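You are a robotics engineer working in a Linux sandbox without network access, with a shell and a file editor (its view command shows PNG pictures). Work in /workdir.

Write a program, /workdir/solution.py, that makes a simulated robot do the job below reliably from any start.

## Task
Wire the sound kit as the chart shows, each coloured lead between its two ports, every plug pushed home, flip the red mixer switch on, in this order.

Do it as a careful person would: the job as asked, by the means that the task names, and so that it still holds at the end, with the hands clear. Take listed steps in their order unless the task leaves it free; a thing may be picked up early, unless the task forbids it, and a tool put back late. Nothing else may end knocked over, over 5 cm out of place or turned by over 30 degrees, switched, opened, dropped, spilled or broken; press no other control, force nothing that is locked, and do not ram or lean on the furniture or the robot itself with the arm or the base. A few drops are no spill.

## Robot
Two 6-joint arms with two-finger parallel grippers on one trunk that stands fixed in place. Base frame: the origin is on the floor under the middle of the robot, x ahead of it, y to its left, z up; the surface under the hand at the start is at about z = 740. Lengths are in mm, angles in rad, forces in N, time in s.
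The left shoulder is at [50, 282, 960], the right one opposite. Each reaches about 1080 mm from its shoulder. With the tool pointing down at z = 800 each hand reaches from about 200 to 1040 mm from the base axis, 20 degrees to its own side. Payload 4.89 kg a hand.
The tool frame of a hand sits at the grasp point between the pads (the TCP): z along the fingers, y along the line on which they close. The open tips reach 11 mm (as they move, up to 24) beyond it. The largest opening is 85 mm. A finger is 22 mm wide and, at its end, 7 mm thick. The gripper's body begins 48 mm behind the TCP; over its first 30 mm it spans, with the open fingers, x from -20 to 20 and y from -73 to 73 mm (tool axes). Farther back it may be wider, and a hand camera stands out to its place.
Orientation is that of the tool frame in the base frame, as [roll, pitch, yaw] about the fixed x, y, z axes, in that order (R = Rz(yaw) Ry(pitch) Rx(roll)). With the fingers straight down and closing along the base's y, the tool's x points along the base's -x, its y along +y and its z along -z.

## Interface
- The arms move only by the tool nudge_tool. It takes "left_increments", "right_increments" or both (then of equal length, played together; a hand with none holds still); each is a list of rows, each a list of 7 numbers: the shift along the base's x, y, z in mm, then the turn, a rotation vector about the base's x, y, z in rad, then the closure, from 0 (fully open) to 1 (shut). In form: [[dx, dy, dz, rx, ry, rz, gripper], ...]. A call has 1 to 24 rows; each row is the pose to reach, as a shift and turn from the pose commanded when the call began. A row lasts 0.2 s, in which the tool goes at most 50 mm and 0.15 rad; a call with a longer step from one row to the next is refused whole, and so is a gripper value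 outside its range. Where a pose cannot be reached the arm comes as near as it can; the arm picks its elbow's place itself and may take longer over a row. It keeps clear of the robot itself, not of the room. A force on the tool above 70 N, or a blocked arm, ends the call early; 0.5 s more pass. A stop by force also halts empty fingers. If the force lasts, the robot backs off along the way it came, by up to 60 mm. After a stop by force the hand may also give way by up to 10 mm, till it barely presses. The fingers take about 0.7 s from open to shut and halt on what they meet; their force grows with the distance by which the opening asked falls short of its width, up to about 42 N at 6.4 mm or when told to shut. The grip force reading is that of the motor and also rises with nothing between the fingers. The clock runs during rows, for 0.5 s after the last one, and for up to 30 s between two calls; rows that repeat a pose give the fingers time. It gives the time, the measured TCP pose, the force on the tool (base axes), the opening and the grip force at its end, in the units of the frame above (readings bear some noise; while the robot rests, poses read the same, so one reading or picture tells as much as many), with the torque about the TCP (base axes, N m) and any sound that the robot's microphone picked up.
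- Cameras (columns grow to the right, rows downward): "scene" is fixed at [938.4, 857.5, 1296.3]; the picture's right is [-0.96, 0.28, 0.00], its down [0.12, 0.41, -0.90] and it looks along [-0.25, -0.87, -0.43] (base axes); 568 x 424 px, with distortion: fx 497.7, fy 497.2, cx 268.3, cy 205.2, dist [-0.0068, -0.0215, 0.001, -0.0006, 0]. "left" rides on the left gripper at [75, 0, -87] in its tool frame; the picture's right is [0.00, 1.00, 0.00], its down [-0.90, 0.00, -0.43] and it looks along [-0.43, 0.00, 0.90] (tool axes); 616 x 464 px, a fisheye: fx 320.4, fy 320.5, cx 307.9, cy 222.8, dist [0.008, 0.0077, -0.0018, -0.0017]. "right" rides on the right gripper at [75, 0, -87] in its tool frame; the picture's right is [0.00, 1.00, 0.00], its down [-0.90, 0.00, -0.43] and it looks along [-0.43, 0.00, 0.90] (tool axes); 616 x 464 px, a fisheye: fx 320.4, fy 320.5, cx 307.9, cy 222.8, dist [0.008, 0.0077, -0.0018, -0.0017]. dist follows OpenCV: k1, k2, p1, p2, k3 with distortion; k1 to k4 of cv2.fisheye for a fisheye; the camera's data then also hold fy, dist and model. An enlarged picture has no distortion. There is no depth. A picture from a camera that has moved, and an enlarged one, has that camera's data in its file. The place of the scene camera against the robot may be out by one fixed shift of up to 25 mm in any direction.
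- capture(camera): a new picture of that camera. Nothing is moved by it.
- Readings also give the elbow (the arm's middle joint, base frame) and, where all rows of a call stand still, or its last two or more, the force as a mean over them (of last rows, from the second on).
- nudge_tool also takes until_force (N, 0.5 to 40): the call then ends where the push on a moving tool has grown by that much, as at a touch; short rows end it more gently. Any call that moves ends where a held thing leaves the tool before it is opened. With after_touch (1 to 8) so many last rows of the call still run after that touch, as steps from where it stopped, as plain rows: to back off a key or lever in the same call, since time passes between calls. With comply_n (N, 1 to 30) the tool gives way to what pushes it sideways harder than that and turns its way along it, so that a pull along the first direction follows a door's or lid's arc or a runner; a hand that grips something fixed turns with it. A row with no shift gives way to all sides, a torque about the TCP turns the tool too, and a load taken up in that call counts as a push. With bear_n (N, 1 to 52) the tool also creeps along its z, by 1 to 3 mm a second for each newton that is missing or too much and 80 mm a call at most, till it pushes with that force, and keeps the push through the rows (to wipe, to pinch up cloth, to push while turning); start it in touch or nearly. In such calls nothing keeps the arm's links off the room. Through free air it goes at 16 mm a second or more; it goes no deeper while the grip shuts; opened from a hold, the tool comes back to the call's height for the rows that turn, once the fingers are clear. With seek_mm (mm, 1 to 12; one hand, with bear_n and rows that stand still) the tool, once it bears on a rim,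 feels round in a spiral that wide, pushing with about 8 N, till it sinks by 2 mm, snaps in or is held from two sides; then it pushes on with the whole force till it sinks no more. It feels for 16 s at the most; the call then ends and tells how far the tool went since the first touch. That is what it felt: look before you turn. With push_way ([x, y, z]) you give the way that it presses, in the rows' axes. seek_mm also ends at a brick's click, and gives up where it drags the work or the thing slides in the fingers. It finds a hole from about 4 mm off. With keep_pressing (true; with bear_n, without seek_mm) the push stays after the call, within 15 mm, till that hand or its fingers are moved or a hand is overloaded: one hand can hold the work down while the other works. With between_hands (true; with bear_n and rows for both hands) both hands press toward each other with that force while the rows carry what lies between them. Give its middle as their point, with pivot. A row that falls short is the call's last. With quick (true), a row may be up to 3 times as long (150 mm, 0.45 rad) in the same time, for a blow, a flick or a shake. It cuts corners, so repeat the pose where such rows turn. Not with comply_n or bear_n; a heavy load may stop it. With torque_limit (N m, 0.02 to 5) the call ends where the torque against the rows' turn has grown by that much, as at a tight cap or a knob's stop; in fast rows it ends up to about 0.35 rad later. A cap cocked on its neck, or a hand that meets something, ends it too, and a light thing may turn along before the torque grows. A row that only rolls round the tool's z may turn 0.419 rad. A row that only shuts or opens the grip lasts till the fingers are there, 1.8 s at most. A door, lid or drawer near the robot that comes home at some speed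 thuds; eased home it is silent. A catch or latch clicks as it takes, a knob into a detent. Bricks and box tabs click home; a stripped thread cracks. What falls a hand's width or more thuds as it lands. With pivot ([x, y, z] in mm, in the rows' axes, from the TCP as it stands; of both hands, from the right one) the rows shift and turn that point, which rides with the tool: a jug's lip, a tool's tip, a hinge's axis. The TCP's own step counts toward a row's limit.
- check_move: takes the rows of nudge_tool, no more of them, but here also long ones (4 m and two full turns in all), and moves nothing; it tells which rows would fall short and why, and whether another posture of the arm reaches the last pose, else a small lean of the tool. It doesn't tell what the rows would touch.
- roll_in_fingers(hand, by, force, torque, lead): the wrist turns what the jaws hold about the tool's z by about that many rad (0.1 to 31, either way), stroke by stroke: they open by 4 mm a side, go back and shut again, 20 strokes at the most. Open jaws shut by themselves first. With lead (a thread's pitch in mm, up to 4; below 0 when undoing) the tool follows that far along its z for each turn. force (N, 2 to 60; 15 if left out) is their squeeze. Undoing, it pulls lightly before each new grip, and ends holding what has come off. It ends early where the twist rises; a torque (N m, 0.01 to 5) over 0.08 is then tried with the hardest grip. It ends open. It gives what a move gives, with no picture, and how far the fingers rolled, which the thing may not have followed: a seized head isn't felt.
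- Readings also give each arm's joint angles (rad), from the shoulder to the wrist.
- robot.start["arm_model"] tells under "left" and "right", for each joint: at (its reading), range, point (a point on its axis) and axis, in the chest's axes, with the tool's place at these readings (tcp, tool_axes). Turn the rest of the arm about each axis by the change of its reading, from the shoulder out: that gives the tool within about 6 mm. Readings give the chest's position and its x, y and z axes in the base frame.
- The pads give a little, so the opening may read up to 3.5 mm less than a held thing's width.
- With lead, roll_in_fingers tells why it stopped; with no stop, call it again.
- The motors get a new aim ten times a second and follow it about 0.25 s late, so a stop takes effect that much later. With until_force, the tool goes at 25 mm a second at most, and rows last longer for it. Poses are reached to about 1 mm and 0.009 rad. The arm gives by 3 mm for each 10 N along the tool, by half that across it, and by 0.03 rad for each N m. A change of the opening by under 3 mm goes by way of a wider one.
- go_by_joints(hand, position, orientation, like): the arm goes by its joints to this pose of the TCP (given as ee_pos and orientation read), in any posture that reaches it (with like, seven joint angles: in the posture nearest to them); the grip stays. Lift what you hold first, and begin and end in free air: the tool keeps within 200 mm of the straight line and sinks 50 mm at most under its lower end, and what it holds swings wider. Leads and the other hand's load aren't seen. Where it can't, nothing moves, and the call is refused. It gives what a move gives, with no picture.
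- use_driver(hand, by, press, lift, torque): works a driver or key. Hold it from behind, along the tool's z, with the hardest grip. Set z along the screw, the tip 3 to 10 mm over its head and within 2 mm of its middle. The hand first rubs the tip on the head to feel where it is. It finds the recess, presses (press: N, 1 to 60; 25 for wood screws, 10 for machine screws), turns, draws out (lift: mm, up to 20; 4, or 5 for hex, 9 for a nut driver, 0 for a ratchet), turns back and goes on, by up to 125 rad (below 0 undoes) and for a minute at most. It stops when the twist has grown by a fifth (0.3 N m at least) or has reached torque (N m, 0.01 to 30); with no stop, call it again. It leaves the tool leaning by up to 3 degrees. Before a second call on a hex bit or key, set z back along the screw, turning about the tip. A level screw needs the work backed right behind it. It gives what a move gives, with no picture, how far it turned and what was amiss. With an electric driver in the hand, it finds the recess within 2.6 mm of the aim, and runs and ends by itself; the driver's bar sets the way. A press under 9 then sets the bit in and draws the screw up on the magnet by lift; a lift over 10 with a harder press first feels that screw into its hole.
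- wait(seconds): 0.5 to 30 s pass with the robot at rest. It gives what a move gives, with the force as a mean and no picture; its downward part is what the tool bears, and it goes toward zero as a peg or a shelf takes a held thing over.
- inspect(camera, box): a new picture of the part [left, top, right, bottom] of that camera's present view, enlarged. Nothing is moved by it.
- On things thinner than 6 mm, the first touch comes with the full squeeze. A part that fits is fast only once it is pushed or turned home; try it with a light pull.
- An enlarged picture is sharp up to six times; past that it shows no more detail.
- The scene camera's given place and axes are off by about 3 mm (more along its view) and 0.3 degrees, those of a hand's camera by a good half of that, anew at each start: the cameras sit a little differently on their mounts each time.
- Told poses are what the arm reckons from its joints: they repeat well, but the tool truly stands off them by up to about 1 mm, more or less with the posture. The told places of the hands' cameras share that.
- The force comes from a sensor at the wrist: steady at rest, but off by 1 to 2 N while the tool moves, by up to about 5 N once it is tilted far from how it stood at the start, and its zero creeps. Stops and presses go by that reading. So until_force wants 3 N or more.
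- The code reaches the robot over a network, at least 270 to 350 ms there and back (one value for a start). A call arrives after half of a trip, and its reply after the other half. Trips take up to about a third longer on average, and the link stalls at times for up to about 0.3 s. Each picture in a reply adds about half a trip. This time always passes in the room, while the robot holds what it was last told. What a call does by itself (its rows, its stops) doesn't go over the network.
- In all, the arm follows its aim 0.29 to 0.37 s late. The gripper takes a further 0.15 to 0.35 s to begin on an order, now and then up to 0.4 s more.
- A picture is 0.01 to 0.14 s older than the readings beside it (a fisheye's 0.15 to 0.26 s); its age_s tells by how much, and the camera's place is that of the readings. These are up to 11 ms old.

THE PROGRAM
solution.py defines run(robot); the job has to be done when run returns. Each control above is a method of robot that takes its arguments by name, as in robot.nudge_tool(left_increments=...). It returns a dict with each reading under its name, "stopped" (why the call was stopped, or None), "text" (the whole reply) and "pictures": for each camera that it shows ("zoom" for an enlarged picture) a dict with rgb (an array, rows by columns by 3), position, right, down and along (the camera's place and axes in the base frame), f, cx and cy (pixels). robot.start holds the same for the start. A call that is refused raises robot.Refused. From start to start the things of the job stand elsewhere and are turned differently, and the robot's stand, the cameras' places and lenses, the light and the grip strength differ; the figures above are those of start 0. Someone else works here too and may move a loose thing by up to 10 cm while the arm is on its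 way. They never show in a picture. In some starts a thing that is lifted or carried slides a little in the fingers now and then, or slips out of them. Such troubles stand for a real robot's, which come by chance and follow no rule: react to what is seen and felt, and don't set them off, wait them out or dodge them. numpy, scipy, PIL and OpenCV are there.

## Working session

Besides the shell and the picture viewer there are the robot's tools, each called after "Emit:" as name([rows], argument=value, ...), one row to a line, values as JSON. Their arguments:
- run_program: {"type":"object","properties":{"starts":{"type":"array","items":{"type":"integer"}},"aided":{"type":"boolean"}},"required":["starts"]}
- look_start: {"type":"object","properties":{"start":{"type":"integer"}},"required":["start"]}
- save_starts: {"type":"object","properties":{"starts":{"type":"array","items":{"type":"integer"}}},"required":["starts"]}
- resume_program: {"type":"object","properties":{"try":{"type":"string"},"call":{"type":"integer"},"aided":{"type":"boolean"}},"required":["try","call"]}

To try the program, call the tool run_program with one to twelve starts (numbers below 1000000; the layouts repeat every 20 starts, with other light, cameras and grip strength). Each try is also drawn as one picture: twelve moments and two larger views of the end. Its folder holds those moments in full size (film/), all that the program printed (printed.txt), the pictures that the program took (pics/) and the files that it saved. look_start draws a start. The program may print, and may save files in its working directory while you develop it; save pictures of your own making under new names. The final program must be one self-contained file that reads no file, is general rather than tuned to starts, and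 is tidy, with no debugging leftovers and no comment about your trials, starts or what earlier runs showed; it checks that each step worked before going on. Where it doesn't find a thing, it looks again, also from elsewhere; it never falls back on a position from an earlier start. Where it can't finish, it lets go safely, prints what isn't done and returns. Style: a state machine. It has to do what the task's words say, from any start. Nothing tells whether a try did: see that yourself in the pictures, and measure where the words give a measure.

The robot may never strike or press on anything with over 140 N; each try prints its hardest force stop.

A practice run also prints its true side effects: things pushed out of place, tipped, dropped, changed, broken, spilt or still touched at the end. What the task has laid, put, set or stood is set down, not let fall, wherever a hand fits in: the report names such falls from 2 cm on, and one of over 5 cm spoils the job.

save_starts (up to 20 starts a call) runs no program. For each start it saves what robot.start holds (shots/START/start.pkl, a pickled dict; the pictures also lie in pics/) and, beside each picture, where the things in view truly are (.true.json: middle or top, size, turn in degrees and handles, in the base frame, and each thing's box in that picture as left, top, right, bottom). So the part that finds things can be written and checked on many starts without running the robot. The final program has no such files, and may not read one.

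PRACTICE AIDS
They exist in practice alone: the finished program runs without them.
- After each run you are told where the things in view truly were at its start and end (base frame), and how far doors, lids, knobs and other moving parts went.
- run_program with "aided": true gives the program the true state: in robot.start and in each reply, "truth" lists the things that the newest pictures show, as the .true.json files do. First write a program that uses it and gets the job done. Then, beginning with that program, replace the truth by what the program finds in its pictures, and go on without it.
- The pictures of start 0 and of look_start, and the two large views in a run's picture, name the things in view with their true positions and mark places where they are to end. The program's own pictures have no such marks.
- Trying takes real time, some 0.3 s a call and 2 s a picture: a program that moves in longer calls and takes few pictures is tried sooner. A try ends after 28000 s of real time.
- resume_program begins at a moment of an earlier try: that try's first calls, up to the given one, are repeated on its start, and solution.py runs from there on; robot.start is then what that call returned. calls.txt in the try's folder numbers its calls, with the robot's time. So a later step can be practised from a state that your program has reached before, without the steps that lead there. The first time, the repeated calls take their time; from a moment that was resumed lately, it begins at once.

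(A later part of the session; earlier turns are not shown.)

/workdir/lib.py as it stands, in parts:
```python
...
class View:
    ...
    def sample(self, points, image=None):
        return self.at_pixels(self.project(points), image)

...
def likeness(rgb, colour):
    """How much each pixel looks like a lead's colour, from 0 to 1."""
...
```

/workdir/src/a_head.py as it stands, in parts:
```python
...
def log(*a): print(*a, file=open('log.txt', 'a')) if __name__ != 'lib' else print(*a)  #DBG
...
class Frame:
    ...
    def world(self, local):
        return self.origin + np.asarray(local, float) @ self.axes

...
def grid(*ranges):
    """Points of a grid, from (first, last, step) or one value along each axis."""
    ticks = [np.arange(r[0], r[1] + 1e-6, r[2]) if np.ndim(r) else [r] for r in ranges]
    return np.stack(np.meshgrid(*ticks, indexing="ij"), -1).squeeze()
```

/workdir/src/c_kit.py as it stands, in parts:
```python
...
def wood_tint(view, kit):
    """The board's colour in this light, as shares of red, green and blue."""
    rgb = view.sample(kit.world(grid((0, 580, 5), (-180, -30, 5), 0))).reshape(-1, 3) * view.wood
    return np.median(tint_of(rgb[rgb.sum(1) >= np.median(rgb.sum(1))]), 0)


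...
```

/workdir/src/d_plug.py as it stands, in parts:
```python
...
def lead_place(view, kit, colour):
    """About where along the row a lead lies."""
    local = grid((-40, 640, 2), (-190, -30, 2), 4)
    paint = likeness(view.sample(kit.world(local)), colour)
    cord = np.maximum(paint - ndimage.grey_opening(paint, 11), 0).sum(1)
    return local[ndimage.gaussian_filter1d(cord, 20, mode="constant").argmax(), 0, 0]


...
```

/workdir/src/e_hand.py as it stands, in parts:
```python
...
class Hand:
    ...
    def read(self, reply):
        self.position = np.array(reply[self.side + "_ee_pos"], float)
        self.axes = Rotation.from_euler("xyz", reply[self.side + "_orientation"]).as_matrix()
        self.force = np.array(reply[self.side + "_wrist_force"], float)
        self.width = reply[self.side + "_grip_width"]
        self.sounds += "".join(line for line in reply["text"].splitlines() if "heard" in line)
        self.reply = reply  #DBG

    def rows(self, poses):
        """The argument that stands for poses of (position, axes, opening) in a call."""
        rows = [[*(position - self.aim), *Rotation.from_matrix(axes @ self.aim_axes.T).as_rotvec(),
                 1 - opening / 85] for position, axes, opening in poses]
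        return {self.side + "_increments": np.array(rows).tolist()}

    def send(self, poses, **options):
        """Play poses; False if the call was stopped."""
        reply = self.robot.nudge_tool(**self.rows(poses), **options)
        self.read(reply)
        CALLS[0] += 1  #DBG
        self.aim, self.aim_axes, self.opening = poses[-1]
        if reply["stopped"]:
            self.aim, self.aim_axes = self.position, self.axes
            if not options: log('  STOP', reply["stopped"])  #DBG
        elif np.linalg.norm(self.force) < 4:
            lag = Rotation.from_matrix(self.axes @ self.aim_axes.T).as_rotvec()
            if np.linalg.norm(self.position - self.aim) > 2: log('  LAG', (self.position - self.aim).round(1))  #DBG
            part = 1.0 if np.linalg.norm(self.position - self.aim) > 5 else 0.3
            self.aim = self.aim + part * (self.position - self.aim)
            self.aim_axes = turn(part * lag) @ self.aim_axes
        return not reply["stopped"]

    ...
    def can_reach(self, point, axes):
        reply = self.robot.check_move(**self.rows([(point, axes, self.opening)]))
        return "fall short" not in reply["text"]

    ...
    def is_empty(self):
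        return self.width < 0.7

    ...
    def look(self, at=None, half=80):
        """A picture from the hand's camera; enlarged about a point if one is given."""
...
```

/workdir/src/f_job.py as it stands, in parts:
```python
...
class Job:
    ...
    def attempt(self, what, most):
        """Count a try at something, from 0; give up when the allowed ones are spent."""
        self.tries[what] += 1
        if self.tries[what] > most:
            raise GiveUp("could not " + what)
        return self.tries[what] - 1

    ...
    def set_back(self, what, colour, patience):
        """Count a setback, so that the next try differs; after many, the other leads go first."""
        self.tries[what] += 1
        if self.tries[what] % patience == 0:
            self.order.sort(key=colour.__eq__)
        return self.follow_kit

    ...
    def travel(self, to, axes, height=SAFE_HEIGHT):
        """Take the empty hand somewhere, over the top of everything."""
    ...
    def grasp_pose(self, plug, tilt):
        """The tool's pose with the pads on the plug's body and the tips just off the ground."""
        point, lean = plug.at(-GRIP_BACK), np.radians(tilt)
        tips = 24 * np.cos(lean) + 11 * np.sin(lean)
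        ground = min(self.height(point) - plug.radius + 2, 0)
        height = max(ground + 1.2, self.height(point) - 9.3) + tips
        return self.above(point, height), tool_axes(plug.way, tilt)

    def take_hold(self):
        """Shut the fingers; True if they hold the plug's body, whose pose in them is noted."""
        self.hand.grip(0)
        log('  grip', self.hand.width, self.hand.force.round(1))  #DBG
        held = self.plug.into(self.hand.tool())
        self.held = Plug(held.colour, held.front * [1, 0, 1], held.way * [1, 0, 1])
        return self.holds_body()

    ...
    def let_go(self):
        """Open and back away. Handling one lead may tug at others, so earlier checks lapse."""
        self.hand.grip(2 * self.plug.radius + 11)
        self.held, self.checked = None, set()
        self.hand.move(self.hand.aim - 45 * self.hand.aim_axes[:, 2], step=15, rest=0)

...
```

```bash
cd /workdir && cat src/f_job.py
```

```text
# ---------------------------------------------------------------- the job

TILT = 20.0                     # lean of the fingers, which keeps the gripper off the devices
GRIP_BACK = 26.0                # from a plug's front back to the TCP
CARRY_HEIGHT, SAFE_HEIGHT = 54.0, 130.0
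HELD_TILTS = 5.0, 35.0          # leans of the fingers with which a plug can go in
MOST_PULL = 10.0                # N on a lead; much more would drag the kit along
HOME_PUSH = 14.5                # N on a plug, well over its friction in the port
MOST_PUSH = 22.0                # N on a plug; much more would shift the kit
HOME_GAP = 1.3                  # the most that a plug which is home seems to stand off the face
PARKED = np.array([330.0, -480.0, 1120.0])
LOOKOUTS = np.array([[500.0, 50.0, 1180.0], [700.0, 200.0, 1150.0], [600.0, -100.0, 1150.0]])


class GiveUp(Exception):
    pass


def report(job, what, plug, view, share):  #DBG
    k = job.kit; w = k.axes @ plug.way  #DBG
    line = f'  {what} #{view.index} {plug.colour} {k.local(plug.front).round(1)} yaw {np.degrees(np.arctan2(w[0], w[1])):.1f} pitch {np.degrees(np.arcsin(w[2])):.1f} share {share:.2f}'  #DBG
    ts = [t for t in PICS[view.index]['truth'] or [] if t['name'] == plug.colour + ' plug']  #DBG
    if ts:  #DBG
        c = plug.at((plug.pin - 40) / 2); t = min(ts, key=lambda t: np.linalg.norm(t['centre'] - c))  #DBG
        line += f" | err {(k.axes @ (c - t['centre'])).round(1)} tilt {t.get('tilt')}"  #DBG
    PICS[view.index].update(kit=(k.origin, k.axes), plug=(plug.colour, plug.front, plug.way), what=what)  #DBG
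    log(line)  #DBG
#DBG
#DBG
class Job:
    """The state machine: each state does one step, checks it and gives the next state."""

    def __init__(self, robot):
        self.robot, self.hand, self.tries = robot, Hand(robot, "left"), collections.Counter()
        self.overviews = [View(robot.start["pictures"][camera])
                          for camera in ("scene", "right", "left")]
        self.kit = self.ports = self.wiring = None
        self.places, self.order, self.false_plugs = {}, [], []
        self.port = self.plug = self.survey = self.clutter = self.held = None
        self.home, self.snapped, self.checked, self.switched_on = set(), set(), set(), False

    def run(self):
        state, ending = self.park_right_hand, False
        while state:
            TAG[0] = state.__name__; log(f'{self.hand.reply["clock"]:.0f}', TAG[0], self.port, len(PICS), CALLS[0])  #DBG
            try:
                state = state()
            except (GiveUp, ValueError, self.robot.Refused) as trouble:
                print("Stopped:", trouble)
                state, ending = None if ending else self.finish, True
        self.tell()

    def tell(self):
        loose = [port + 1 for port in range(len(PORT_U)) if port not in self.home]
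        if loose:
            print("Not done: no plug is home in ports", loose, "(from the left).")
        if not self.switched_on:
            print("Not done: the mixer is not switched on.")
        if self.switched_on and not loose:
            print("All plugs are home and the mixer is on.")

    # ------------------------------------------------------------ helpers

    def attempt(self, what, most):
        """Count a try at something, from 0; give up when the allowed ones are spent."""
        self.tries[what] += 1
        if self.tries[what] > most:
            raise GiveUp("could not " + what)
        return self.tries[what] - 1

    def option(self, what, options):
        """The next way of trying something."""
        return options[self.attempt(what, len(options))]

    def set_back(self, what, colour, patience):
        """Count a setback, so that the next try differs; after many, the other leads go first."""
        self.tries[what] += 1
        if self.tries[what] % patience == 0:
            self.order.sort(key=colour.__eq__)
        return self.follow_kit

    def facing(self, yaw=0.0, tilt=TILT):
        return tool_axes(turn(UP * np.radians(yaw)) @ self.kit.axes[1], tilt)

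    def height(self, point):
        return point[2] - self.kit.origin[2]

    def above(self, point, height):
        return np.array([*point[:2], self.kit.origin[2] + height])

    def travel(self, to, axes, height=SAFE_HEIGHT):
        """Take the empty hand somewhere, over the top of everything."""
        hand = self.hand
        if self.height(hand.aim) < height - 35:
            hand.move(self.above(hand.aim, height), rest=0)
        path = [self.above(hand.aim, height)] if self.height(hand.aim) < height - 5 else []
        path += [(self.above(to, height), axes)] if self.height(to) < height - 5 else []
        if not hand.move(*path, (to, axes), opening=85.0, step=45, rest=3):
            self.attempt("move the arm freely", 6)

    def grasp_pose(self, plug, tilt):
        """The tool's pose with the pads on the plug's body and the tips just off the ground."""
        point, lean = plug.at(-GRIP_BACK), np.radians(tilt)
        tips = 24 * np.cos(lean) + 11 * np.sin(lean)
        ground = min(self.height(point) - plug.radius + 2, 0)
        height = max(ground + 1.2, self.height(point) - 9.3) + tips
        return self.above(point, height), tool_axes(plug.way, tilt)

    def take_hold(self):
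        """Shut the fingers; True if they hold the plug's body, whose pose in them is noted."""
        self.hand.grip(0)
        log('  grip', self.hand.width, self.hand.force.round(1))  #DBG
        held = self.plug.into(self.hand.tool())
        self.held = Plug(held.colour, held.front * [1, 0, 1], held.way * [1, 0, 1])
        return self.holds_body()

    def holds_body(self):
        return abs(self.hand.width - 2 * self.plug.radius) < 1.3

    def let_go(self):
        """Open and back away. Handling one lead may tug at others, so earlier checks lapse."""
        self.hand.grip(2 * self.plug.radius + 11)
        self.held, self.checked = None, set()
        self.hand.move(self.hand.aim - 45 * self.hand.aim_axes[:, 2], step=15, rest=0)

    def held_tilt(self):
        """The lean of the fingers at which the held plug is level."""
        return np.degrees(np.arcsin(self.held.way[2]))

    def look_at_grip(self):
        """A picture of the held plug, and where that should be."""
        view = self.hand.look(self.held.out_of(self.hand.tool()).front, 85)
        return view, self.held.out_of(view.tool)

    def port_pose(self):
        """The tool's pose at which the held plug is home in its port."""
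        axes = self.facing(0, self.held_tilt())
        return self.ports[self.port] - axes @ self.held.front, axes

    def pin_depth(self):
        """How far the held plug's pin is in the port."""
        tip = self.held.out_of(self.hand.tool()).at(self.plug.pin)
        return (tip - self.ports[self.port]) @ self.kit.axes[1]

    def plug_in(self, port):
        return Plug(self.wiring[port], self.ports[port], self.kit.axes[1])

    # ------------------------------------------------------------ states: the kit

    def park_right_hand(self):
        Hand(self.robot, "right").move(PARKED, step=45, rest=0)
        return self.find_board

    def find_board(self):
        lookout = self.option("find the board", [None, *LOOKOUTS])
        if lookout is not None:
            self.hand.move(np.append(self.hand.aim[:2], lookout[2]),
                           (lookout, tool_axes(lookout, 0)), step=45, rest=3)
            self.overviews = [*self.overviews[1:], self.hand.look()]
        self.kit = guess_kit(self.overviews)
        return self.find_ports if self.kit else self.find_board

    def find_ports(self):
        attempt = self.attempt("find the ports", 12)
        self.travel(self.kit.world([(291, 220, 360)[attempt % 3], -130, 200]), self.facing())
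        self.hand.wood = wood_tint(self.hand.look(), self.kit)
        log('  wood', self.hand.wood.round(3))  #DBG
        kit = match_ports(self.hand.look(), self.kit)
        if kit is None:
            return self.find_board if attempt % 3 == 2 else self.find_ports
        self.kit = kit
        return self.measure_kit

    def measure_kit(self):
        hand, shift = self.hand, self.option("measure the kit", (0, 25, -25))
        views = [hand.look()]
        for u, n, yaw, tilt in [(545, -90, -30, 20), (430, -90, 35, 20), (330, -110, 0, 0),
                                (250, -70, 0, 45), (140, -100, -30, 25), (25, -90, 25, 20)]:
            self.travel(self.kit.world([u + shift + 72 * np.tan(np.radians(yaw)), n, SAFE_HEIGHT]),
                        self.facing(yaw, tilt))
            views.append(hand.look(self.kit.world([u, 0, PORT_HEIGHT]), 130))
        fit = adjust_kit(views, self.kit)
        if fit is None:
            return self.find_ports
        hand.mount_error, self.kit, self.ports = fit
        self.places = {colour: lead_place(views[0], self.kit, colour) for colour in TINT}
        log('  places', self.places)  #DBG
        return self.read_chart

    def read_chart(self):
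        place = self.option("read the chart", [(290, -100, 300), (250, -130, 250), (330, -60, 330),
                                               (290, -160, 340)])
        self.travel(self.kit.world(place), self.facing(0, 65))
        self.wiring = read_chart(self.hand.look(self.kit.world([290, 230, 160]), 150), self.kit)
        if self.wiring is None:
            return self.read_chart

        def turn_of(colour):
            """Each lead moves into room that those before it have left."""
            goal = np.mean([u for u, c in zip(PORT_U, self.wiring) if c == colour])
            return -goal if goal > self.places[colour] else goal

        self.order = sorted(TINT, key=turn_of)
        return self.choose_plug

    def follow_kit(self):
        """After a surprise, see whether the whole kit has been moved."""
        self.travel(self.kit.world([291, -130, 200]), self.facing())
        kit = match_ports(self.hand.look(), self.kit)
        if kit is not None:
            kit.origin[2] = self.kit.origin[2]
            ports = kit.world(self.kit.local(self.ports))
            log('  kit moved', np.linalg.norm(ports - self.ports, axis=1).max().round(1))  #DBG
            if np.linalg.norm(ports - self.ports, axis=1).max() > 8:
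                self.kit, self.ports = kit, ports
        return self.choose_plug

    # ------------------------------------------------------------ states: one plug

    def choose_plug(self):
        empty = [port for port in range(len(PORT_U)) if port not in self.home]
        if not empty:
            return self.check_wiring
        colour = min((self.wiring[port] for port in empty), key=self.order.index)
        ports = [port for port in empty if self.wiring[port] == colour]
        self.attempt(f"plug in the {colour} lead", 24)
        u, n = [(0, -110), (-70, -160), (70, -130), (0, -230)][self.tries["misses"] % 4]
        self.travel(self.kit.world([np.clip(self.places[colour] + u, 60, 580), n, 170]),
                    self.facing(0, 5))
        self.survey = self.hand.look()
        spots = spot_plugs(self.survey, self.kit, colour, map(self.plug_in, self.home))
        spots = [(score, plug) for score, plug in spots
                 if not any(other.colour == colour and other.distance(plug.at(-15)) < 8
                            for other in self.false_plugs)]
        plugs = [plug for score, plug in spots[:len(ports)] if score > 0.7 * spots[0][0]]
        if not plugs:
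            self.false_plugs = []
            return self.set_back("misses", colour, 4)
        places = [self.kit.local(plug.front)[0] for plug in plugs]
        # The plug on the side of the ports leads; if that snagged, the other one does.
        if (np.mean(PORT_U[ports]) > np.mean(places)) != self.tries["snags", colour] % 2:
            self.plug, self.port = plugs[np.argmax(places)], ports[-1]
        else:
            self.plug, self.port = plugs[np.argmin(places)], ports[0]
        return self.measure_plug

    def measure_plug(self):
        plug, views = self.plug, []
        right, ahead, _ = self.kit.axes @ plug.way
        yaw = np.clip(np.degrees(np.arctan2(-right, ahead)), -75, 75)
        frame = Frame(self.above(plug.at(-GRIP_BACK), 0), level_axes(self.facing(yaw)[:, 2]))
        for *place, tilt in [(40, 32, 112, 5), (-45, -85, 102, TILT), (0, 0, 102, TILT)]:
            self.travel(frame.world(place), self.facing(yaw, tilt), 102 if views else SAFE_HEIGHT)
            views.append(self.hand.look(plug.at(-25), 130))
        fits = []
        for lift in (0, -9, 12, 25):
            front = self.survey.onto_level(plug.front, plug.front[2] + lift)
            fits.append(fit_plug(views, Plug(plug.colour, front, plug.way), [5, 5, 4, 0.2, 0.15]))
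            if fits[-1][1] > 0.7:
                break
        self.plug, share = max(fits, key=lambda fit: fit[1])
        report(self, 'lying', self.plug, views[-1], share)  #DBG
        if share < 0.35:
            self.false_plugs.append(plug)
            return self.set_back("misses", plug.colour, 4)
        self.places[plug.colour] = self.kit.local(self.plug.front)[0]
        self.false_plugs, self.tries["misses"] = [], 0
        self.clutter = find_clutter(views, self.plug, self.kit.origin[2])
        return self.grasp

    def grasp(self):
        """Come down where no other lead is in the way, slide along to the body and grip it."""
        hand, plug = self.hand, self.plug
        point, axes = self.grasp_pose(plug, TILT)
        over_devices = self.kit.local(point + axes @ hand.camera.origin)[1] > -45
        if over_devices or not hand.can_reach(point, axes):
            point, axes = self.grasp_pose(plug, 0)
        least_slide = (0, 0, 21, 42)[self.tries["retakes"] % 4]
        slide, opening = plan_landing(plug, self.clutter, point, axes, least_slide)
        ahead, lift = level_axes(plug.way)[1], 4 * UP
        landing = point - slide * ahead + lift
        log(f'  plan ({slide}, {opening}) hits', crowding(self.clutter, landing - 4 * UP, axes, opening), 'direct', crowding(self.clutter, point, axes, opening))  #DBG
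        hand.move((self.above(landing, 102), axes), landing - 50 * axes[:, 2], opening=opening)
        if not hand.move(landing, point + lift, point, step=5, until_force=8):
            log('  blocked', hand.force.round(1), (level_axes(plug.way) @ (hand.position - point)).round(1))  #DBG
            # Something lies beside the body, so take the plug by its boot.
            boot = point - 24 * ahead
            hand.move(hand.aim + lift, boot + lift, boot, step=5, until_force=8)
        if not self.take_hold():
            return self.lay_down if hand.is_empty() else self.pull_aside
        crowded = slide or crowding(self.clutter, point, axes, opening)
        return self.pull_aside if crowded and lead_caught(*self.look_at_grip()) else self.carry

    def pull_aside(self):
        """Move a plug that is not cleanly held a little, to where there is more room."""
        hand, (right, ahead, _) = self.hand, level_axes(self.plug.way)
        point, axes = self.grasp_pose(self.plug, TILT)
        shifts = [30 * (np.sin(angle) * right - np.cos(angle) * ahead)
                  for angle in np.radians([0, 45, -45, 90, -90])]
        shift = min(shifts, key=lambda shift: crowding(self.clutter, point + shift, axes, 27)
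                    + 2 * shift @ self.kit.axes[1])
        log('  aside', (level_axes(self.plug.way) @ shift).round())  #DBG
        hand.move(hand.aim + 5 * UP, hand.aim + 5 * UP + shift, step=5, until_force=MOST_PULL)
        return self.lay_down

    def carry(self):
        """Draw the plug out from under other leads and take it before its port."""
        hand, kit, plug = self.hand, self.kit, self.plug
        back = max(covered_length(plug, self.clutter), kit.local(plug.at(plug.pin))[1] + 8, 0)
        clear = hand.aim + 5 * UP * (self.height(plug.front) < 20)
        drawn = clear - back * level_axes(plug.way)[1]
        axes = self.facing(0, np.clip(self.held_tilt(), *HELD_TILTS))
        point = self.ports[self.port] - 62 * kit.axes[1] - axes @ self.held.front
        over = point + (CARRY_HEIGHT - PORT_HEIGHT) * UP
        arrived = hand.move(clear, drawn, np.append(drawn[:2], over[2]), (over, axes), point,
                            step=20, rest=3, until_force=MOST_PULL)
        log('  carried', round(back), hand.width, hand.force.round(1), arrived or 'STOP ' + hand.reply['stopped'])  #DBG
        if arrived and self.holds_body():
            return self.line_up
        if not hand.is_empty():
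            self.tries["snags", plug.colour] += 1
            hand.move(hand.aim + np.clip(clear - hand.aim, -20, 20) * [1, 1, 0], step=10)
        return self.lay_down

    def line_up(self):
        """See how the plug sits in the fingers and where the port is."""
        kit, doubts = self.kit, self.attempt(f"line up at port {self.port + 1}", 9)
        view, expected = self.look_at_grip()
        plug, share = fit_held_plug(view, expected)
        report(self, 'held', plug, view, share)  #DBG
        log('  slid', (expected.frame().local(plug.at(-20)) + [0, 20, 0]).round(1), round(np.degrees(np.arcsin(plug.into(view.tool).way[2])) - self.held_tilt(), 1))  #DBG
        self.held = plug.into(view.tool)
        port = locate_port(view, kit, self.ports[self.port], 0.5)
        log('  ring', None if port is None else (kit.axes @ (port - self.ports[self.port])).round(1))  #DBG
        if port is not None:
            self.ports[self.port] = port
        room = (self.ports[self.port] - self.port_pose()[0]) @ kit.axes[1]
        sits_well = HELD_TILTS[0] < self.held_tilt() < HELD_TILTS[1] and 21 < room < 36
        sure = share > 0.75 and port is not None
        if sits_well and (sure or doubts % 3 == 2) and not (doubts < 4 and lead_caught(view, plug)):
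            return self.enter_port
        return self.lay_down

    def enter_port(self):
        """Bring the pin into the port, feeling for it if it meets the rim."""
        hand, into, pin = self.hand, self.kit.axes[1], self.plug.pin
        point, axes = self.port_pose()
        hand.move((point - (pin + 6) * into, axes), step=5, until_force=7)
        hand.sounds = ""
        free = hand.move(point - (pin - 9) * into, step=1.0, until_force=7, rest=0)
        log('  entry', free, round(self.pin_depth(), 1), (self.kit.axes @ (hand.position - point)).round(1), (self.kit.axes @ hand.force).round(1))  #DBG
        if not free and self.holds_body():
            hand.seek(into, 15)
            log('  seek', round(self.pin_depth(), 1), (self.kit.axes @ (hand.position - point)).round(1), (self.kit.axes @ hand.force).round(1), hand.reply['stopped'])  #DBG
        return self.push_home if self.pin_depth() > 5 or not self.holds_body() else self.lay_down

    def push_home(self):
        """Push till the plug has snapped in, and on from there till it bears on the face."""
        hand, into = self.hand, self.kit.axes[1]
        if self.holds_body():
            hand.move(hand.aim + into * max(self.plug.pin - self.pin_depth() + 3, 0), step=3,
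                      until_force=20)
        for _ in range(8):
            push = -hand.force @ into
            log('  push', round(self.pin_depth() - self.plug.pin, 1), (self.kit.axes @ hand.force).round(1), hand.sounds)  #DBG
            if push > (HOME_PUSH if "snap" in hand.sounds else MOST_PUSH) or not self.holds_body():
                break
            hand.move(hand.aim + 1.5 * into, rest=1)
        if "snap" in hand.sounds:
            self.snapped.add(self.port)
            self.tries["retakes"] = 0
        elif self.holds_body() and self.port not in self.snapped:
            return self.lay_down
        hand.move(hand.aim + into * ((hand.position - hand.aim) @ into + 1), rest=1)
        self.let_go()
        return self.check_plug

    def check_plug(self):
        """Look whether the plug stands against the face; where it is hidden, its snap counts."""
        kit, port, colour = self.kit, self.ports[self.port], self.wiring[self.port]
        self.home.add(self.port)
        for side, height in [(0, 95), (25, 110)]:
            self.travel(self.above(port + [side, -38, 0] @ kit.axes, height), self.facing(), 95)
            view = self.hand.look(port - 15 * kit.axes[1], 70)
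            gap, self.plug = gap_to_face(view, kit, port, colour)
            if self.plug and gap < HOME_GAP + self.tries[f"seat plug {self.port + 1}"]:
                return self.choose_plug
        hidden = not self.plug and locate_port(view, kit, port, 0.85) is None
        if hidden and self.port in self.snapped:
            return self.choose_plug
        self.home.discard(self.port)
        if not self.plug or gap > 5:
            self.snapped.discard(self.port)
        self.places[colour] = PORT_U[self.port]
        return self.regrip if self.plug else self.follow_kit

    def regrip(self):
        """Take hold again of a plug that is in its port but not home."""
        hand, plug = self.hand, self.plug
        self.attempt(f"seat plug {self.port + 1}", 3)
        point, axes = self.grasp_pose(plug, TILT)
        hand.move((point - 45 * axes[:, 2], axes), opening=2 * plug.radius + 11, rest=4)
        hand.move(point, step=5, until_force=8)
        hand.sounds = ""
        self.take_hold()
        return self.push_home

    def lay_down(self):
        """Draw what the fingers hold clear of the ports, set it on the board and let go."""
        hand, kit = self.hand, self.kit
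        self.places[self.plug.colour] = kit.local(hand.position)[0]
        if not hand.is_empty():
            back = kit.local(hand.aim)[1] + 85
            if back > 0 and not hand.move(hand.aim - back * kit.axes[1], step=5, until_force=18):
                if self.pin_depth() > 0:
                    self.let_go()
                    return self.check_plug
            hand.move(self.above(hand.aim, 27), step=5, until_force=8)
        self.let_go()
        return self.set_back("retakes", self.plug.colour, 8)

    # ------------------------------------------------------------ states: the end

    def check_wiring(self):
        """Look over all plugs once more; one that seems loose gets a close look."""
        hand, kit = self.hand, self.kit
        for group in np.arange(len(PORT_U))[::-1].reshape(4, 3).tolist():
            ports = [port for port in group if port not in self.checked]
            if not ports:
                continue
            middle = self.ports[ports].mean(0)
            self.travel(middle + [0, -20, 100] @ kit.axes, self.facing())
            view = hand.look(middle - 15 * kit.axes[1], 150)
            for port in ports:
                self.checked.add(port)
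                gap, plug = gap_to_face(view, kit, self.ports[port], self.wiring[port])
                if not plug or gap > HOME_GAP:
                    self.port = port
                    return self.check_plug
        return self.switch_on

    def switch_on(self):
        """Look at the rocker, and press its raised end till it lies the other way."""
        hand, kit, views = self.hand, self.kit, []
        shift = self.option("switch the mixer on", (0, 0, 25, -25, 0))
        for n, z, tilt in [(-70, SAFE_HEIGHT, 45), (40, 160, 15)]:
            self.travel(kit.world([260 + shift, n, z]), self.facing(0, tilt))
            views.append(hand.look(kit.world([260, 45, 85]), 110))
        rocker = find_rocker(views, kit)
        if rocker is None:
            return self.switch_on
        middle, slope = rocker
        if slope < -0.05:
            self.switched_on = True
            return self.finish
        # Farther out, the fingertips would slide off the rocker's end and tip it back.
        point = middle + [9, 2, 26.3] @ kit.axes
        hand.move((point + 25 * UP, self.facing()), opening=0, rest=6)
        hand.sounds = ""  #DBG
        hand.move(point - 6 * UP, step=1.5, until_force=10)
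        log('  press', (hand.position - point).round(1), hand.force.round(1), hand.sounds)  #DBG
        hand.move(point + 40 * UP)
        return self.switch_on

    def finish(self):
        if self.held is not None:
            self.lay_down()
        if self.kit is not None:
            self.travel(self.kit.world([290, -200, 300]), self.facing())


def run(robot):
    job = Job(robot)  #DBG
    try: job.run()  #DBG
    finally: pickle.dump(PICS, open('out.pkl', 'wb')); pickle.dump({k: (v.origin, v.axes) if k == 'kit' and v else v for k, v in dict(kit=job.kit, ports=job.ports, mount=job.hand.mount_error, wood=job.hand.wood, wiring=job.wiring, order=job.order).items()}, open('state.pkl', 'wb'))  #DBG
    return  #DBG
    Job(robot).run()
```

```bash
cd /workdir && ls; ls runs 2>/dev/null | tail -50; cat tmp/audit.py | head -40
```

```text
build.py
cam0.py
dbg.py
lib.py
lib0.py
mkresume.py
mont.py
pics
runs
shots
solution.py
src
start0
summ.py
tmp
022_start1
022_start14
022_start3
022_start4
022_start5
022_start6
023_start105518
023_start233345
023_start31337
023_start390011
023_start412708
023_start48202
023_start567894
023_start640000
023_start758129
023_start77763
023_start871156
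023_start999983
024_start48202
025_start31337
025_start412708
025_start48202
025_start640000
025_start999983
026_start640000
027_start640000
028_start150020
028_start163841
028_start207402
028_start281963
028_start319524
028_start355085
028_start447646
028_start502207
028_start588768
028_start673329
028_start714890
028_start826451
038_start101
038_start143
038_start145
038_start193
038_start205
038_start206
038_start212
038_start223
038_start252
038_start319524
038_start50002
038_start50017
import re,glob,sys,numpy as np,collections
np.set_printoptions(precision=2,suppress=True,linewidth=200)
A=collections.defaultdict(list)
num=lambda s:[float(x) for x in re.findall(r'-?\d+\.?\d*',s)]
for f in sorted(sum([glob.glob(f'/workdir/runs/{p}_*/log.txt') for p in sys.argv[1:]],[])):
    r=f.split('/')[-2]; L=open(f).read().splitlines(); spots=[]; need=2; col=None; state=None
    for l in L:
        w=l.split()
        if w[0].isdigit():
            state=w[1]
            if spots:
                k=need
                A['spot true (lowest wanted)'].append((spots[k-1] if len(spots)>=k else 0,r))
                if len(spots)>k: A['spot next/true'].append((spots[k]/spots[k-1],r+' '+spotcol))
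                if k==2 and len(spots)>1: A['spot second/first (>0.7)'].append((spots[1]/spots[0],r+' '+spotcol))
                spots=[]
        elif w[0]=='spot':
            if not spots: need=1 if w[1]==col else 2; col=w[1]; spotcol=col+str(need)
            spots.append(float(w[-1]))
        elif w[0]=='lying': A['lying share (>0.35)'].append((float(l.split('share')[1].split()[0]),r+' '+w[1]+w[2]))
        elif w[0]=='held': A['held share (>0.75)'].append((float(l.split('share')[1].split()[0]),r+' '+w[1]+w[2])); cur=w[2]
        elif w[0]=='slid': v=num(l); A['slid side'].append((v[0],r)); A['slid along'].append((v[1],r)); A['slid up'].append((v[2],r)); A['slid pitch'].append((v[3],r))
        elif w[0]=='ring':
            A['ring none'].append((float('None' in l),r))
            if 'None' not in l: v=num(l); A['ring du'].append((v[0],r)); A['ring dn'].append((v[1],r))
        elif w[0]=='grip': v=num(l); A['grip width err (<1.3)'].append((v[0]-(12 if col in('blue','orange') else 14),r+' '+col))
        elif w[0]=='carried': v=num(l); A['carried width err'].append((v[1]-(12 if col in('blue','orange') else 14),r+' '+col)); A['carried F'].append((np.linalg.norm(v[2:5]),r+' '+col))
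        elif w[0]=='entry': v=num(l); A['entry stopped'].append((float(w[1]=='False'),r)); A['entry depth (>5)'].append((v[0],r+' '+col)); A['entry F'].append((np.linalg.norm(v[4:7]),r))
        elif w[0]=='seek': A['seek depth'].append((num(l)[0],r+' '+col))
        elif w[0]=='push': A['push F'].append((-num(l)[2],r))
        elif w[0]=='gap': A['gap (<1.3) '+state].append((float(w[3]),r+' '+w[1]+w[2])); A['gap share (>0.35) '+state].append((float(w[5]),r+' '+w[1]+w[2]))
        elif w[0]=='adjust': A['adjust rings (>=15)'].append((float(w[1]),r)); A['adjust std'].append((float(w[2]),r))
        elif w[0]=='chart': v=num(l); A['chart votes'].append((max(v) if v else 0,r)); A['chart kinds'].append((len(v),r))
        elif w[0] in('LAG','STOP','blocked'): A[w[0]].append((np.linalg.norm(num(l)[:3]),r+' '+state))
for k,v in A.items():
    v.sort(); x=np.array([a for a,_ in v])
    print(f'{k:32s} n={len(x):4d} {np.percentile(x,[0,2,50,98,100])}  lo {v[0][1]} | hi {v[-1][1]}')
```

```bash
cd /workdir && python3 tmp/audit.py 038; grep -H -E "LAG|STOP" runs/0*/log.txt | cut -c1-160 | tail -40; python3 - <<'E'
import re,glob
for f in sorted(glob.glob('runs/*/log.txt')):
    for l in open(f):
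        if l.strip().startswith('lying'):
            s=float(l.split('share')[1].split()[0])
            if s<0.6: print(f.split('/')[1], l.strip()[:140])
E
```

```text
adjust rings (>=15)              n=  12 [23. 23. 23. 24. 24.]  lo 038_start101 | hi 038_start50017
adjust std                       n=  12 [0.1  0.1  0.18 0.29 0.29]  lo 038_start252 | hi 038_start143
chart votes                      n=  12 [19.   19.66 34.   43.9  45.  ]  lo 038_start143 | hi 038_start50002
chart kinds                      n=  12 [1. 1. 1. 1. 1.]  lo 038_start101 | hi 038_start50017
spot true (lowest wanted)        n= 169 [0.   0.34 0.94 1.06 1.08]  lo 038_start252 | hi 038_start212
spot next/true                   n= 130 [0.3  0.32 0.41 0.97 1.  ]  lo 038_start212 green2 | hi 038_start252 white1
spot second/first (>0.7)         n=  72 [0.56 0.68 0.97 1.   1.  ]  lo 038_start206 white2 | hi 038_start50017 green2
lying share (>0.35)              n= 169 [0.   0.   0.83 1.   1.  ]  lo 038_start50002 #100white | hi 038_start50017 #31white
grip width err (<1.3)            n= 144 [-10.9   -0.51   0.     0.2    0.2 ]  lo 038_start252 white | hi 038_start143 orange
carried width err                n= 141 [-0.6 -0.5  0.   0.2  0.2]  lo 038_start143 red | hi 038_start143 orange
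carried F                        n= 141 [0.24 0.44 1.19 1.85 1.92]  lo 038_start212 red | hi 038_start143 blue
held share (>0.75)               n= 141 [0.86 0.89 0.96 1.   1.  ]  lo 038_start145 #20orange | hi 038_start50017 #81green
slid side                        n= 141 [-1.5 -1.5 -0.3  0.6  0.6]  lo 038_start223 | hi 038_start212
slid along                       n= 141 [-1.6  -1.04  0.6   1.94  2.5 ]  lo 038_start206 | hi 038_start143
slid up                          n= 141 [-0.7  -0.4   0.1   0.52  1.6 ]  lo 038_start145 | hi 038_start206
slid pitch                       n= 141 [-2.7  -0.96  0.1   1.    1.2 ]  lo 038_start145 | hi 038_start206
ring none                        n= 141 [0. 0. 0. 0. 0.]  lo 038_start101 | hi 038_start50017
ring du                          n= 141 [-1.1  -0.9   0.    0.52  0.9 ]  lo 038_start143 | hi 038_start206
ring dn                          n= 141 [-0.5  -0.32  1.3   2.94  3.3 ]  lo 038_start223 | hi 038_start193
entry stopped                    n= 141 [0. 0. 0. 0. 1.]  lo 038_start101 | hi 038_start212
entry depth (>5)                 n= 141 [7.  7.5 8.6 9.3 9.5]  lo 038_start145 orange | hi 038_start252 red
entry F                          n= 141 [0.68 0.84 2.56 5.78 6.7 ]  lo 038_start206 | hi 038_start145
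push F                           n= 423 [ 7.9  8.4 12.4 18.6 20.7]  lo 038_start205 | hi 038_start206
gap (<1.3) check_plug            n= 141 [-1.8 -0.8 -0.2  0.4  0.6]  lo 038_start193 #39yellow | hi 038_start319524 #70blue
gap share (>0.35) check_plug     n= 141 [0.86 0.92 1.   1.   1.  ]  lo 038_start50017 #21orange | hi 038_start50017 #82green
gap (<1.3) check_wiring          n= 120 [-1.8  -0.5   0.1   0.46  0.5 ]  lo 038_start223 #85yellow | hi 038_start319524 #86blue
gap share (>0.35) check_wiring   n= 120 [0.54 0.6  0.92 1.   1.  ]  lo 038_start50017 #86yellow | hi 038_start50017 #86red
LAG                              n=   7 [ 21.55  21.58  97.46 185.15 195.22]  lo 038_start143 measure_plug | hi 038_start252 measure_plug
seek depth                       n=   2 [14.1 14.1 14.1 14.1 14.1]  lo 038_start206 orange | hi 038_start212 orange
blocked                          n=   1 [4.08 4.08 4.08 4.08 4.08]  lo 038_start252 grasp | hi 038_start252 grasp
runs/022_start3/log.txt:  LAG [ 0.5 -2.2  1.7]
runs/022_start3/log.txt:  LAG [ 0.5  4.  -2.2]
runs/022_start3/log.txt:  LAG [ 0.3  2.6 -1. ]
runs/022_start3/log.txt:  carried 0 0.0 [ 0.5 -0.4  0.3] STOP injected
runs/022_start3/log.txt:  carried 0 0.0 [-0.6 -0.7  0.1] STOP injected
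runs/022_start3/log.txt:  carried 66 0.0 [ 0.7 -0.5 -0.4] STOP injected
runs/022_start4/log.txt:  carried 0 0.0 [-0.3 -0.8 -0.6] STOP injected
runs/022_start4/log.txt:  LAG [1.1 0.6 2.4]
runs/022_start4/log.txt:  LAG [ 0.9 -0.7  3.8]
runs/022_start4/log.txt:  LAG [0.3 0.3 4.3]
runs/022_start4/log.txt:  LAG [0.3 0.1 2.6]
runs/022_start4/log.txt:  LAG [0.2 0.  2.2]
runs/022_start4/log.txt:  LAG [0.1 0.6 2.2]
runs/022_start4/log.txt:  carried 36 0.0 [-0.6 -0.4  0.1] STOP injected
runs/022_start4/log.txt:  carried 0 0.0 [-0.9 -0.6 -0.8] STOP injected
runs/022_start4/log.txt:  LAG [1.8 0.6 1.2]
runs/022_start5/log.txt:  LAG [-0.2 -0.4  2. ]
runs/022_start5/log.txt:  carried 0 0.0 [-0.5 -0.1  0.5] STOP injected
runs/022_start5/log.txt:  carried 0 0.0 [-0.2  1.5  0.9] STOP injected
runs/022_start5/log.txt:  LAG [-0.1 -0.3  3.2]
runs/022_start5/log.txt:  carried 48 11.6 [-3.5  2.9 -1.5] STOP stopped in row 6 (left hand): the force on the tool changed by as much as was asked; the command
runs/022_start5/log.txt:  LAG [-0.3  1.4 -1.7]
runs/022_start5/log.txt:  carried 0 0.0 [-0.3  0.4  0.5] STOP injected
runs/022_start6/log.txt:  LAG [-1.6  2.3 -0.2]
runs/022_start6/log.txt:  carried 28 0.0 [-0.4 -1.2 -0.3] STOP injected
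runs/022_start6/log.txt:  carried 0 0.0 [ 0.3 -0.8  0.6] STOP injected
runs/022_start6/log.txt:  LAG [-0.3 -3.3 -1.2]
runs/022_start6/log.txt:  LAG [-0.  -2.3  1. ]
runs/022_start6/log.txt:  carried 54 0.0 [ 0.5 -1.   0. ] STOP injected
runs/024_start48202/log.txt:  LAG [1.3 0.8 1.7]
runs/025_start640000/log.txt:  LAG [-4.1  0.7 18.8]
runs/025_start999983/log.txt:  LAG [-5.5  0.6 20.1]
runs/026_start640000/log.txt:  LAG [ 1.6  2.2 -1.3]
runs/038_start143/log.txt:  LAG [-7.3  1.7 20.2]
runs/038_start223/log.txt:  LAG [-7.9  1.7 20.3]
runs/038_start252/log.txt:  LAG [-52.1   0.9  29.2]
runs/038_start252/log.txt:  LAG [-181.9  -59.7   38.2]
runs/038_start252/log.txt:  LAG [-101.    -6.8   37.3]
runs/038_start252/log.txt:  LAG [-91.2 -24.2  24.4]
runs/038_start252/log.txt:  LAG [-85.8 -21.8  67.5]
016_start16 lying #72 green [548.8 -63.5   7. ] yaw 0.3 pitch 0.5 share 0.57
017_start19 lying #104 green [548.7 -63.6   7.1] yaw 0.8 pitch 0.6 share 0.58 | err [-0.1  1.7 -0.4] tilt 90
018_start18 lying #43 white [ -44.8 -280.2   -8. ] yaw 147.0 pitch -8.1 share 0.17 | err [-229.2 -206.   -17.3] tilt 79
018_start2 lying #157 blue [379.2 -55.5   6.2] yaw 30.7 pitch -0.1 share 0.57 | err [ 2.3 -1.2 -1.2] tilt 90
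018_start8 lying #112 green [ 522.7 -189.3   31.1] yaw -156.1 pitch -7.2 share 0.23 | err [ -80.6 -124.3   24.5] tilt 90
018_start8 lying #117 green [452.2 -40.   31.3] yaw -8.4 pitch 5.3 share 0.28 | err [ -6.  -39.9  -1.4] tilt 90
020_start10209 lying #30 white [ 435.8 -269.3   14.4] yaw 52.6 pitch -3.0 share 0.17
021_start22592 lying #72 green [548.6 -63.2   7.1] yaw 0.9 pitch 0.1 share 0.53
022_start6 lying #112 green [549.1 -74.3   7.4] yaw 60.3 pitch 0.5 share 0.57 | err [ 0.9 -1.8 -0.7] tilt 90
025_start412708 lying #72 green [549.  -63.6   7.5] yaw 0.5 pitch 0.0 share 0.58
025_start412708 lying #78 green [607.8 -59.7   7.5] yaw 67.4 pitch 0.3 share 0.51
038_start143 lying #43 yellow [-13.1 -63.3   7.9] yaw -35.6 pitch 1.5 share 0.58
038_start143 lying #49 red [212.6 -63.3   6.8] yaw 0.2 pitch 0.4 share 0.58
038_start143 lying #73 green [548.6 -63.    6.7] yaw 0.3 pitch 0.8 share 0.57
038_start193 lying #79 green [607.6 -59.4   7.5] yaw 68.9 pitch -0.1 share 0.54
038_start205 lying #73 green [549.  -63.    6.9] yaw 0.1 pitch 0.4 share 0.57
038_start212 lying #79 green [605.3 -55.8   7.1] yaw 66.9 pitch 0.8 share 0.57
038_start252 lying #61 white [634.2 -42.2  -5.8] yaw -150.0 pitch -1.0 share 0.18
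038_start252 lying #66 white [397.9  -7.4  -9.2] yaw 175.7 pitch -15.5 share 0.21
038_start252 lying #71 white [638.4 -38.2   8.2] yaw -24.2 pitch 6.3 share 0.23
038_start252 lying #76 white [213.4 -47.1  33.4] yaw -9.7 pitch 15.7 share 0.09
038_start252 lying #96 white [416.9 -43.6  31.6] yaw 171.4 pitch -5.8 share 0.27
038_start252 lying #101 white [630.7 -17.7  32. ] yaw -49.1 pitch 2.9 share 0.24
038_start252 lying #106 white [214.2 -46.1  31.3] yaw -8.3 pitch 10.3 share 0.14
038_start252 lying #111 white [641.7 -39.2 -10.1] yaw -140.4 pitch -17.7 share 0.25
038_start252 lying #116 white [ 736.6 -119.7   34.9] yaw 83.5 pitch -0.2 share 0.32
038_start252 lying #121 white [639.5 -46.8  17.3] yaw -25.6 pitch 4.3 share 0.22
038_start252 lying #126 white [150.2 -63.    9.1] yaw -5.4 pitch 4.2 share 0.54
038_start252 lying #151 white [361.3 -70.6  34.3] yaw 47.7 pitch -15.5 share 0.32
038_start252 lying #156 white [-55.5 -43.9  37.7] yaw 123.5 pitch -18.2 share 0.41
038_start50002 lying #63 white [418.8  -8.8  29.7] yaw -4.7 pitch -12.9 share 0.15
038_start50002 lying #68 white [427.4  15.5 -10.8] yaw -74.0 pitch -6.8 share 0.19
038_start50002 lying #73 white [385.4 -23.5   8.1] yaw -30.6 pitch 4.2 share 0.00
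038_start50002 lying #93 white [398.2 -13.   21.8] yaw -48.5 pitch 4.2 share 0.15
038_start50002 lying #100 white [384.4 -25.3   6.3] yaw -27.1 pitch 1.3 share 0.00
038_start50002 lying #107 white [401.  -12.   21.7] yaw -31.5 pitch -3.6 share 0.21
038_start50002 lying #114 white [384.4 -23.4   5.4] yaw -28.3 pitch 2.4 share 0.00
038_start50002 lying #121 white [398.5 -12.2  20.1] yaw -47.1 pitch -9.9 share 0.18
038_start50002 lying #128 white [385.1 -23.9   6.5] yaw -25.7 pitch 1.0 share 0.00
038_start50002 lying #135 white [401.5  -9.4  21.6] yaw -35.2 pitch -2.9 share 0.14
038_start50002 lying #142 white [387.2 -22.4   7.2] yaw -30.9 pitch 0.9 share 0.00
038_start50002 lying #149 white [406.4 -22.1  36.8] yaw -37.8 pitch -4.6 share 0.19
038_start50002 lying #156 white [385.1 -23.6   8. ] yaw -32.0 pitch -3.2 share 0.00
```

```bash
cd /workdir && cp -r src tmp/src_v8 && python3 - <<'E'
import re
def sub(f,a,b):
    s=open(f).read(); assert s.count(a)==1,(f,a,s.count(a)); open(f,'w').write(s.replace(a,b))
sub('src/d_plug.py','''    """About where along the row a lead lies."""
    local = grid((-40, 640, 2), (-190, -30, 2), 4)
    paint = likeness(view.sample(kit.world(local)), colour)
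    cord = np.maximum(paint - ndimage.grey_opening(paint, 11), 0).sum(1)
''','''    """About where along the row a lead lies: paint too thick for grain, too thin for the table."""
    local = grid((-100, 700, 2), (-190, -30, 2), 4)
    paint = ndimage.grey_opening(likeness(view.sample(kit.world(local)), colour), 2)
    cord = (paint - ndimage.grey_opening(paint, 11)).sum(1) * (abs(local[:, 0, 0] - 291) < 325)
''')
sub('src/c_kit.py','''    """The board's colour in this light, as shares of red, green and blue."""
    rgb = view.sample(kit.world(grid((0, 580, 5), (-180, -30, 5), 0))).reshape(-1, 3) * view.wood
''','''    """The board's colour as shares of red, green and blue, where it is lit but not burnt out."""
    rgb = view.sample(kit.world(grid((0, 580, 5), (-180, -30, 5), 0))).reshape(-1, 3) * view.wood
    rgb = rgb[rgb.max(1) <= max(245 / 3, np.percentile(rgb.max(1), 15))]
''')
sub('src/e_hand.py','''        """Play poses; False if the call was stopped."""
        reply = self.robot.nudge_tool(**self.rows(poses), **options)
''','''        """Play poses; False if the call was stopped, or refused because the arm fell short."""
        try:
            reply = self.robot.nudge_tool(**self.rows(poses), **options)
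        except self.robot.Refused:
            log('  REFUSED')  #DBG
            return False
''')
sub('src/f_job.py','''        self.attempt(f"plug in the {colour} lead", 24)
        u, n = [(0, -110), (-70, -160), (70, -130), (0, -230)][self.tries["misses"] % 4]
        self.travel(self.kit.world([np.clip(self.places[colour] + u, 60, 580), n, 170]),
                    self.facing(0, 5))
        self.survey = self.hand.look()
''','''        self.attempt(f"plug in the {colour} lead", 30)
        near, misses = self.places[colour], self.tries["misses"] % SWEEP
        u, n = [(near, -110), (near - 70, -160), (near + 70, -130), (near, -230),
                (80, -110), (290, -110), (500, -110)][misses]
        self.travel(self.kit.world([np.clip(u, 60, 580), n, 170]), self.facing(0, 5))
        self.survey, self.false_plugs = self.hand.look(), self.false_plugs if misses else []
''')
sub('src/f_job.py','''        plugs = [plug for score, plug in spots[:len(ports)] if score > 0.7 * spots[0][0]]
        if not plugs:
            self.false_plugs = []
            return self.set_back("misses", colour, 4)
''','''        plugs = [plug for score, plug in spots[:1 if misses else len(ports)]
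                 if score > 0.7 * spots[0][0]]
        if not plugs:
            return self.set_back("misses", colour, SWEEP)
''')
sub('src/f_job.py','''        if share < 0.35:
            self.false_plugs.append(plug)
            return self.set_back("misses", plug.colour, 4)
        self.places[plug.colour] = self.kit.local(self.plug.front)[0]
        self.false_plugs, self.tries["misses"] = [], 0
''','''        if share < (0.45 if self.tries["misses"] < SWEEP else 0.35):
            return self.pass_over(plug)
        self.places[plug.colour] = self.kit.local(self.plug.front)[0]
''')
sub('src/f_job.py','''            point, axes = self.grasp_pose(plug, 0)
        least_slide''','''            point, axes = self.grasp_pose(plug, 0)
            if not hand.can_reach(point, axes):
                return self.pass_over(plug)
        least_slide''')
sub('src/f_job.py','''        if not self.take_hold():
            return self.lay_down if hand.is_empty() else self.pull_aside
''','''        gripped = self.take_hold()
        if hand.is_empty():
            self.let_go()
            return self.set_back("misses", plug.colour, SWEEP)
        self.tries["misses"] = 0
        if not gripped:
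            return self.pull_aside
''')
sub('src/f_job.py','''    def facing(self''','''    def pass_over(self, plug):
        """Leave what looked like a plug alone for the rest of this search."""
        self.false_plugs.append(plug)
        return self.set_back("misses", plug.colour, SWEEP)

    def facing(self''')
sub('src/f_job.py','''PARKED =''','''SWEEP = 7                       # looks in one search for a plug
PARKED =''')
E
python3 build.py lib && python3 build.py && cat dbg.py && cat tmp/place_test.py
```

```text
import sys; sys.path.insert(0,'/workdir')
from lib import *
from PIL import Image
np.set_printoptions(linewidth=200,suppress=True)
def load(run):
    P=pickle.load(open(f'/workdir/runs/{run}/out.pkl','rb'))
    return P
def vw(p):
    v=View(p['picture'],p['wood']); v.remount(p['mount']); v.tool=Frame(*p['tool']); return v
def img(p,gain=None):
    im=p['picture']['rgb'].astype(np.float32)
    if gain: im=255*(im/255)**gain
    return np.ascontiguousarray(im.clip(0,255).astype(np.uint8))
def dots(im,px,c,r=1):
    for x,y in px.reshape(-1,2):
        if abs(x)<5000 and abs(y)<5000: cv2.circle(im,(int(round(x*8)),int(round(y*8))),r*8,c,-1,cv2.LINE_AA,3)
def sheet(ims,out,cols=4,scale=0.6,labels=None):
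    h=max(i.shape[0] for i in ims); w=max(i.shape[1] for i in ims)
    M=np.zeros((h*((len(ims)+cols-1)//cols),w*cols,3),np.uint8)
    for k,i in enumerate(ims):
        i=i.copy()
        if labels: cv2.putText(i,str(labels[k]),(4,22),0,0.7,(0,255,255),2)
        M[k//cols*h:k//cols*h+i.shape[0],k%cols*w:k%cols*w+i.shape[1]]=i
    Image.fromarray(cv2.resize(M,None,fx=scale,fy=scale,interpolation=cv2.INTER_AREA)).save(out)
if __name__=='__main__':
    P=load(sys.argv[1]); idx=[int(a) for a in sys.argv[4:]]
    sheet([img(P[i],0.7) for i in idx],'/workdir/tmp/m.png',int(sys.argv[2]),float(sys.argv[3]),[f"{i} {P[i]['state']}" for i in idx])
def kit_of(P):
    import io,contextlib
    with contextlib.redirect_stdout(io.StringIO()):
        vs=[View(p['picture'],p['wood']) for p in P if p['state']=='find_kit']
        if 'kit' in P[-1] and P[-1]['kit'] is not None: return Frame(*P[-1]['kit'])
def show_fit(p,plug,reach=1.0,crop=130):
    v=vw(p); im=img(p,0.7); im=cv2.resize(im,None,fx=2,fy=2,interpolation=cv2.INTER_CUBIC)
    pts,found,edges,_=find_edges(v,plug,reach)
    f=lambda q: v.project(q)*2+0.5
    dots(im,f(plug.frame().world(pts)),(0,255,255),1)
    dots(im,f(edges[found]),(255,0,255),2); dots(im,f(edges[~found]),(255,0,0),1)
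    x,y=f(plug.at(-12)).astype(int); c=crop*2
    im=np.pad(im,((c,c),(c,c),(0,0))); return np.ascontiguousarray(im[y:y+2*c,x:x+2*c])
import sys,io,contextlib; sys.path.insert(0,'/workdir')
from dbg import *
O=pickle.load(open('/workdir/tmp/overviews.pkl','rb'))
TRUE=dict(yellow=15, white=127, red=239, orange=351, blue=463, green=575)
def profile(view,kit,colour,mode):
    local=grid((-40,640,2),(-190,-30,2),4) if mode=='old' else grid((-100,700,2),(-190,-30,2),4)
    paint=likeness(view.sample(kit.world(local)),colour)
    if mode=='old': cord=np.maximum(paint-ndimage.grey_opening(paint,11),0).sum(1)
    else:
        if mode=='thick': paint=ndimage.grey_opening(paint,2)
        if mode=='body': paint=ndimage.grey_opening(paint,4)
        cord=(paint-ndimage.grey_opening(paint,11)).sum(1)*(abs(local[:,0,0]-291)<325)
    return local[:,0,0],ndimage.gaussian_filter1d(cord,20,mode='constant')
for mode in('old','wide','thick','body'):
    R=[]
    for name,p,k in O:
        kit=Frame(*k); v=View(p['picture'],p['wood'])
        for c,t in TRUE.items():
            u,s=profile(v,kit,c,mode); R.append((s[abs(u-t)>110].max()/s[abs(u-t)<30].max(),c,name[4:],u[abs(u-t)>110][s[abs(u-t)>110].argmax()]))
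    R.sort(reverse=True); print(mode,' | '.join(f'{a:.2f} {c} {n} {u:.0f}' for a,c,n,u in R[:6]))
```

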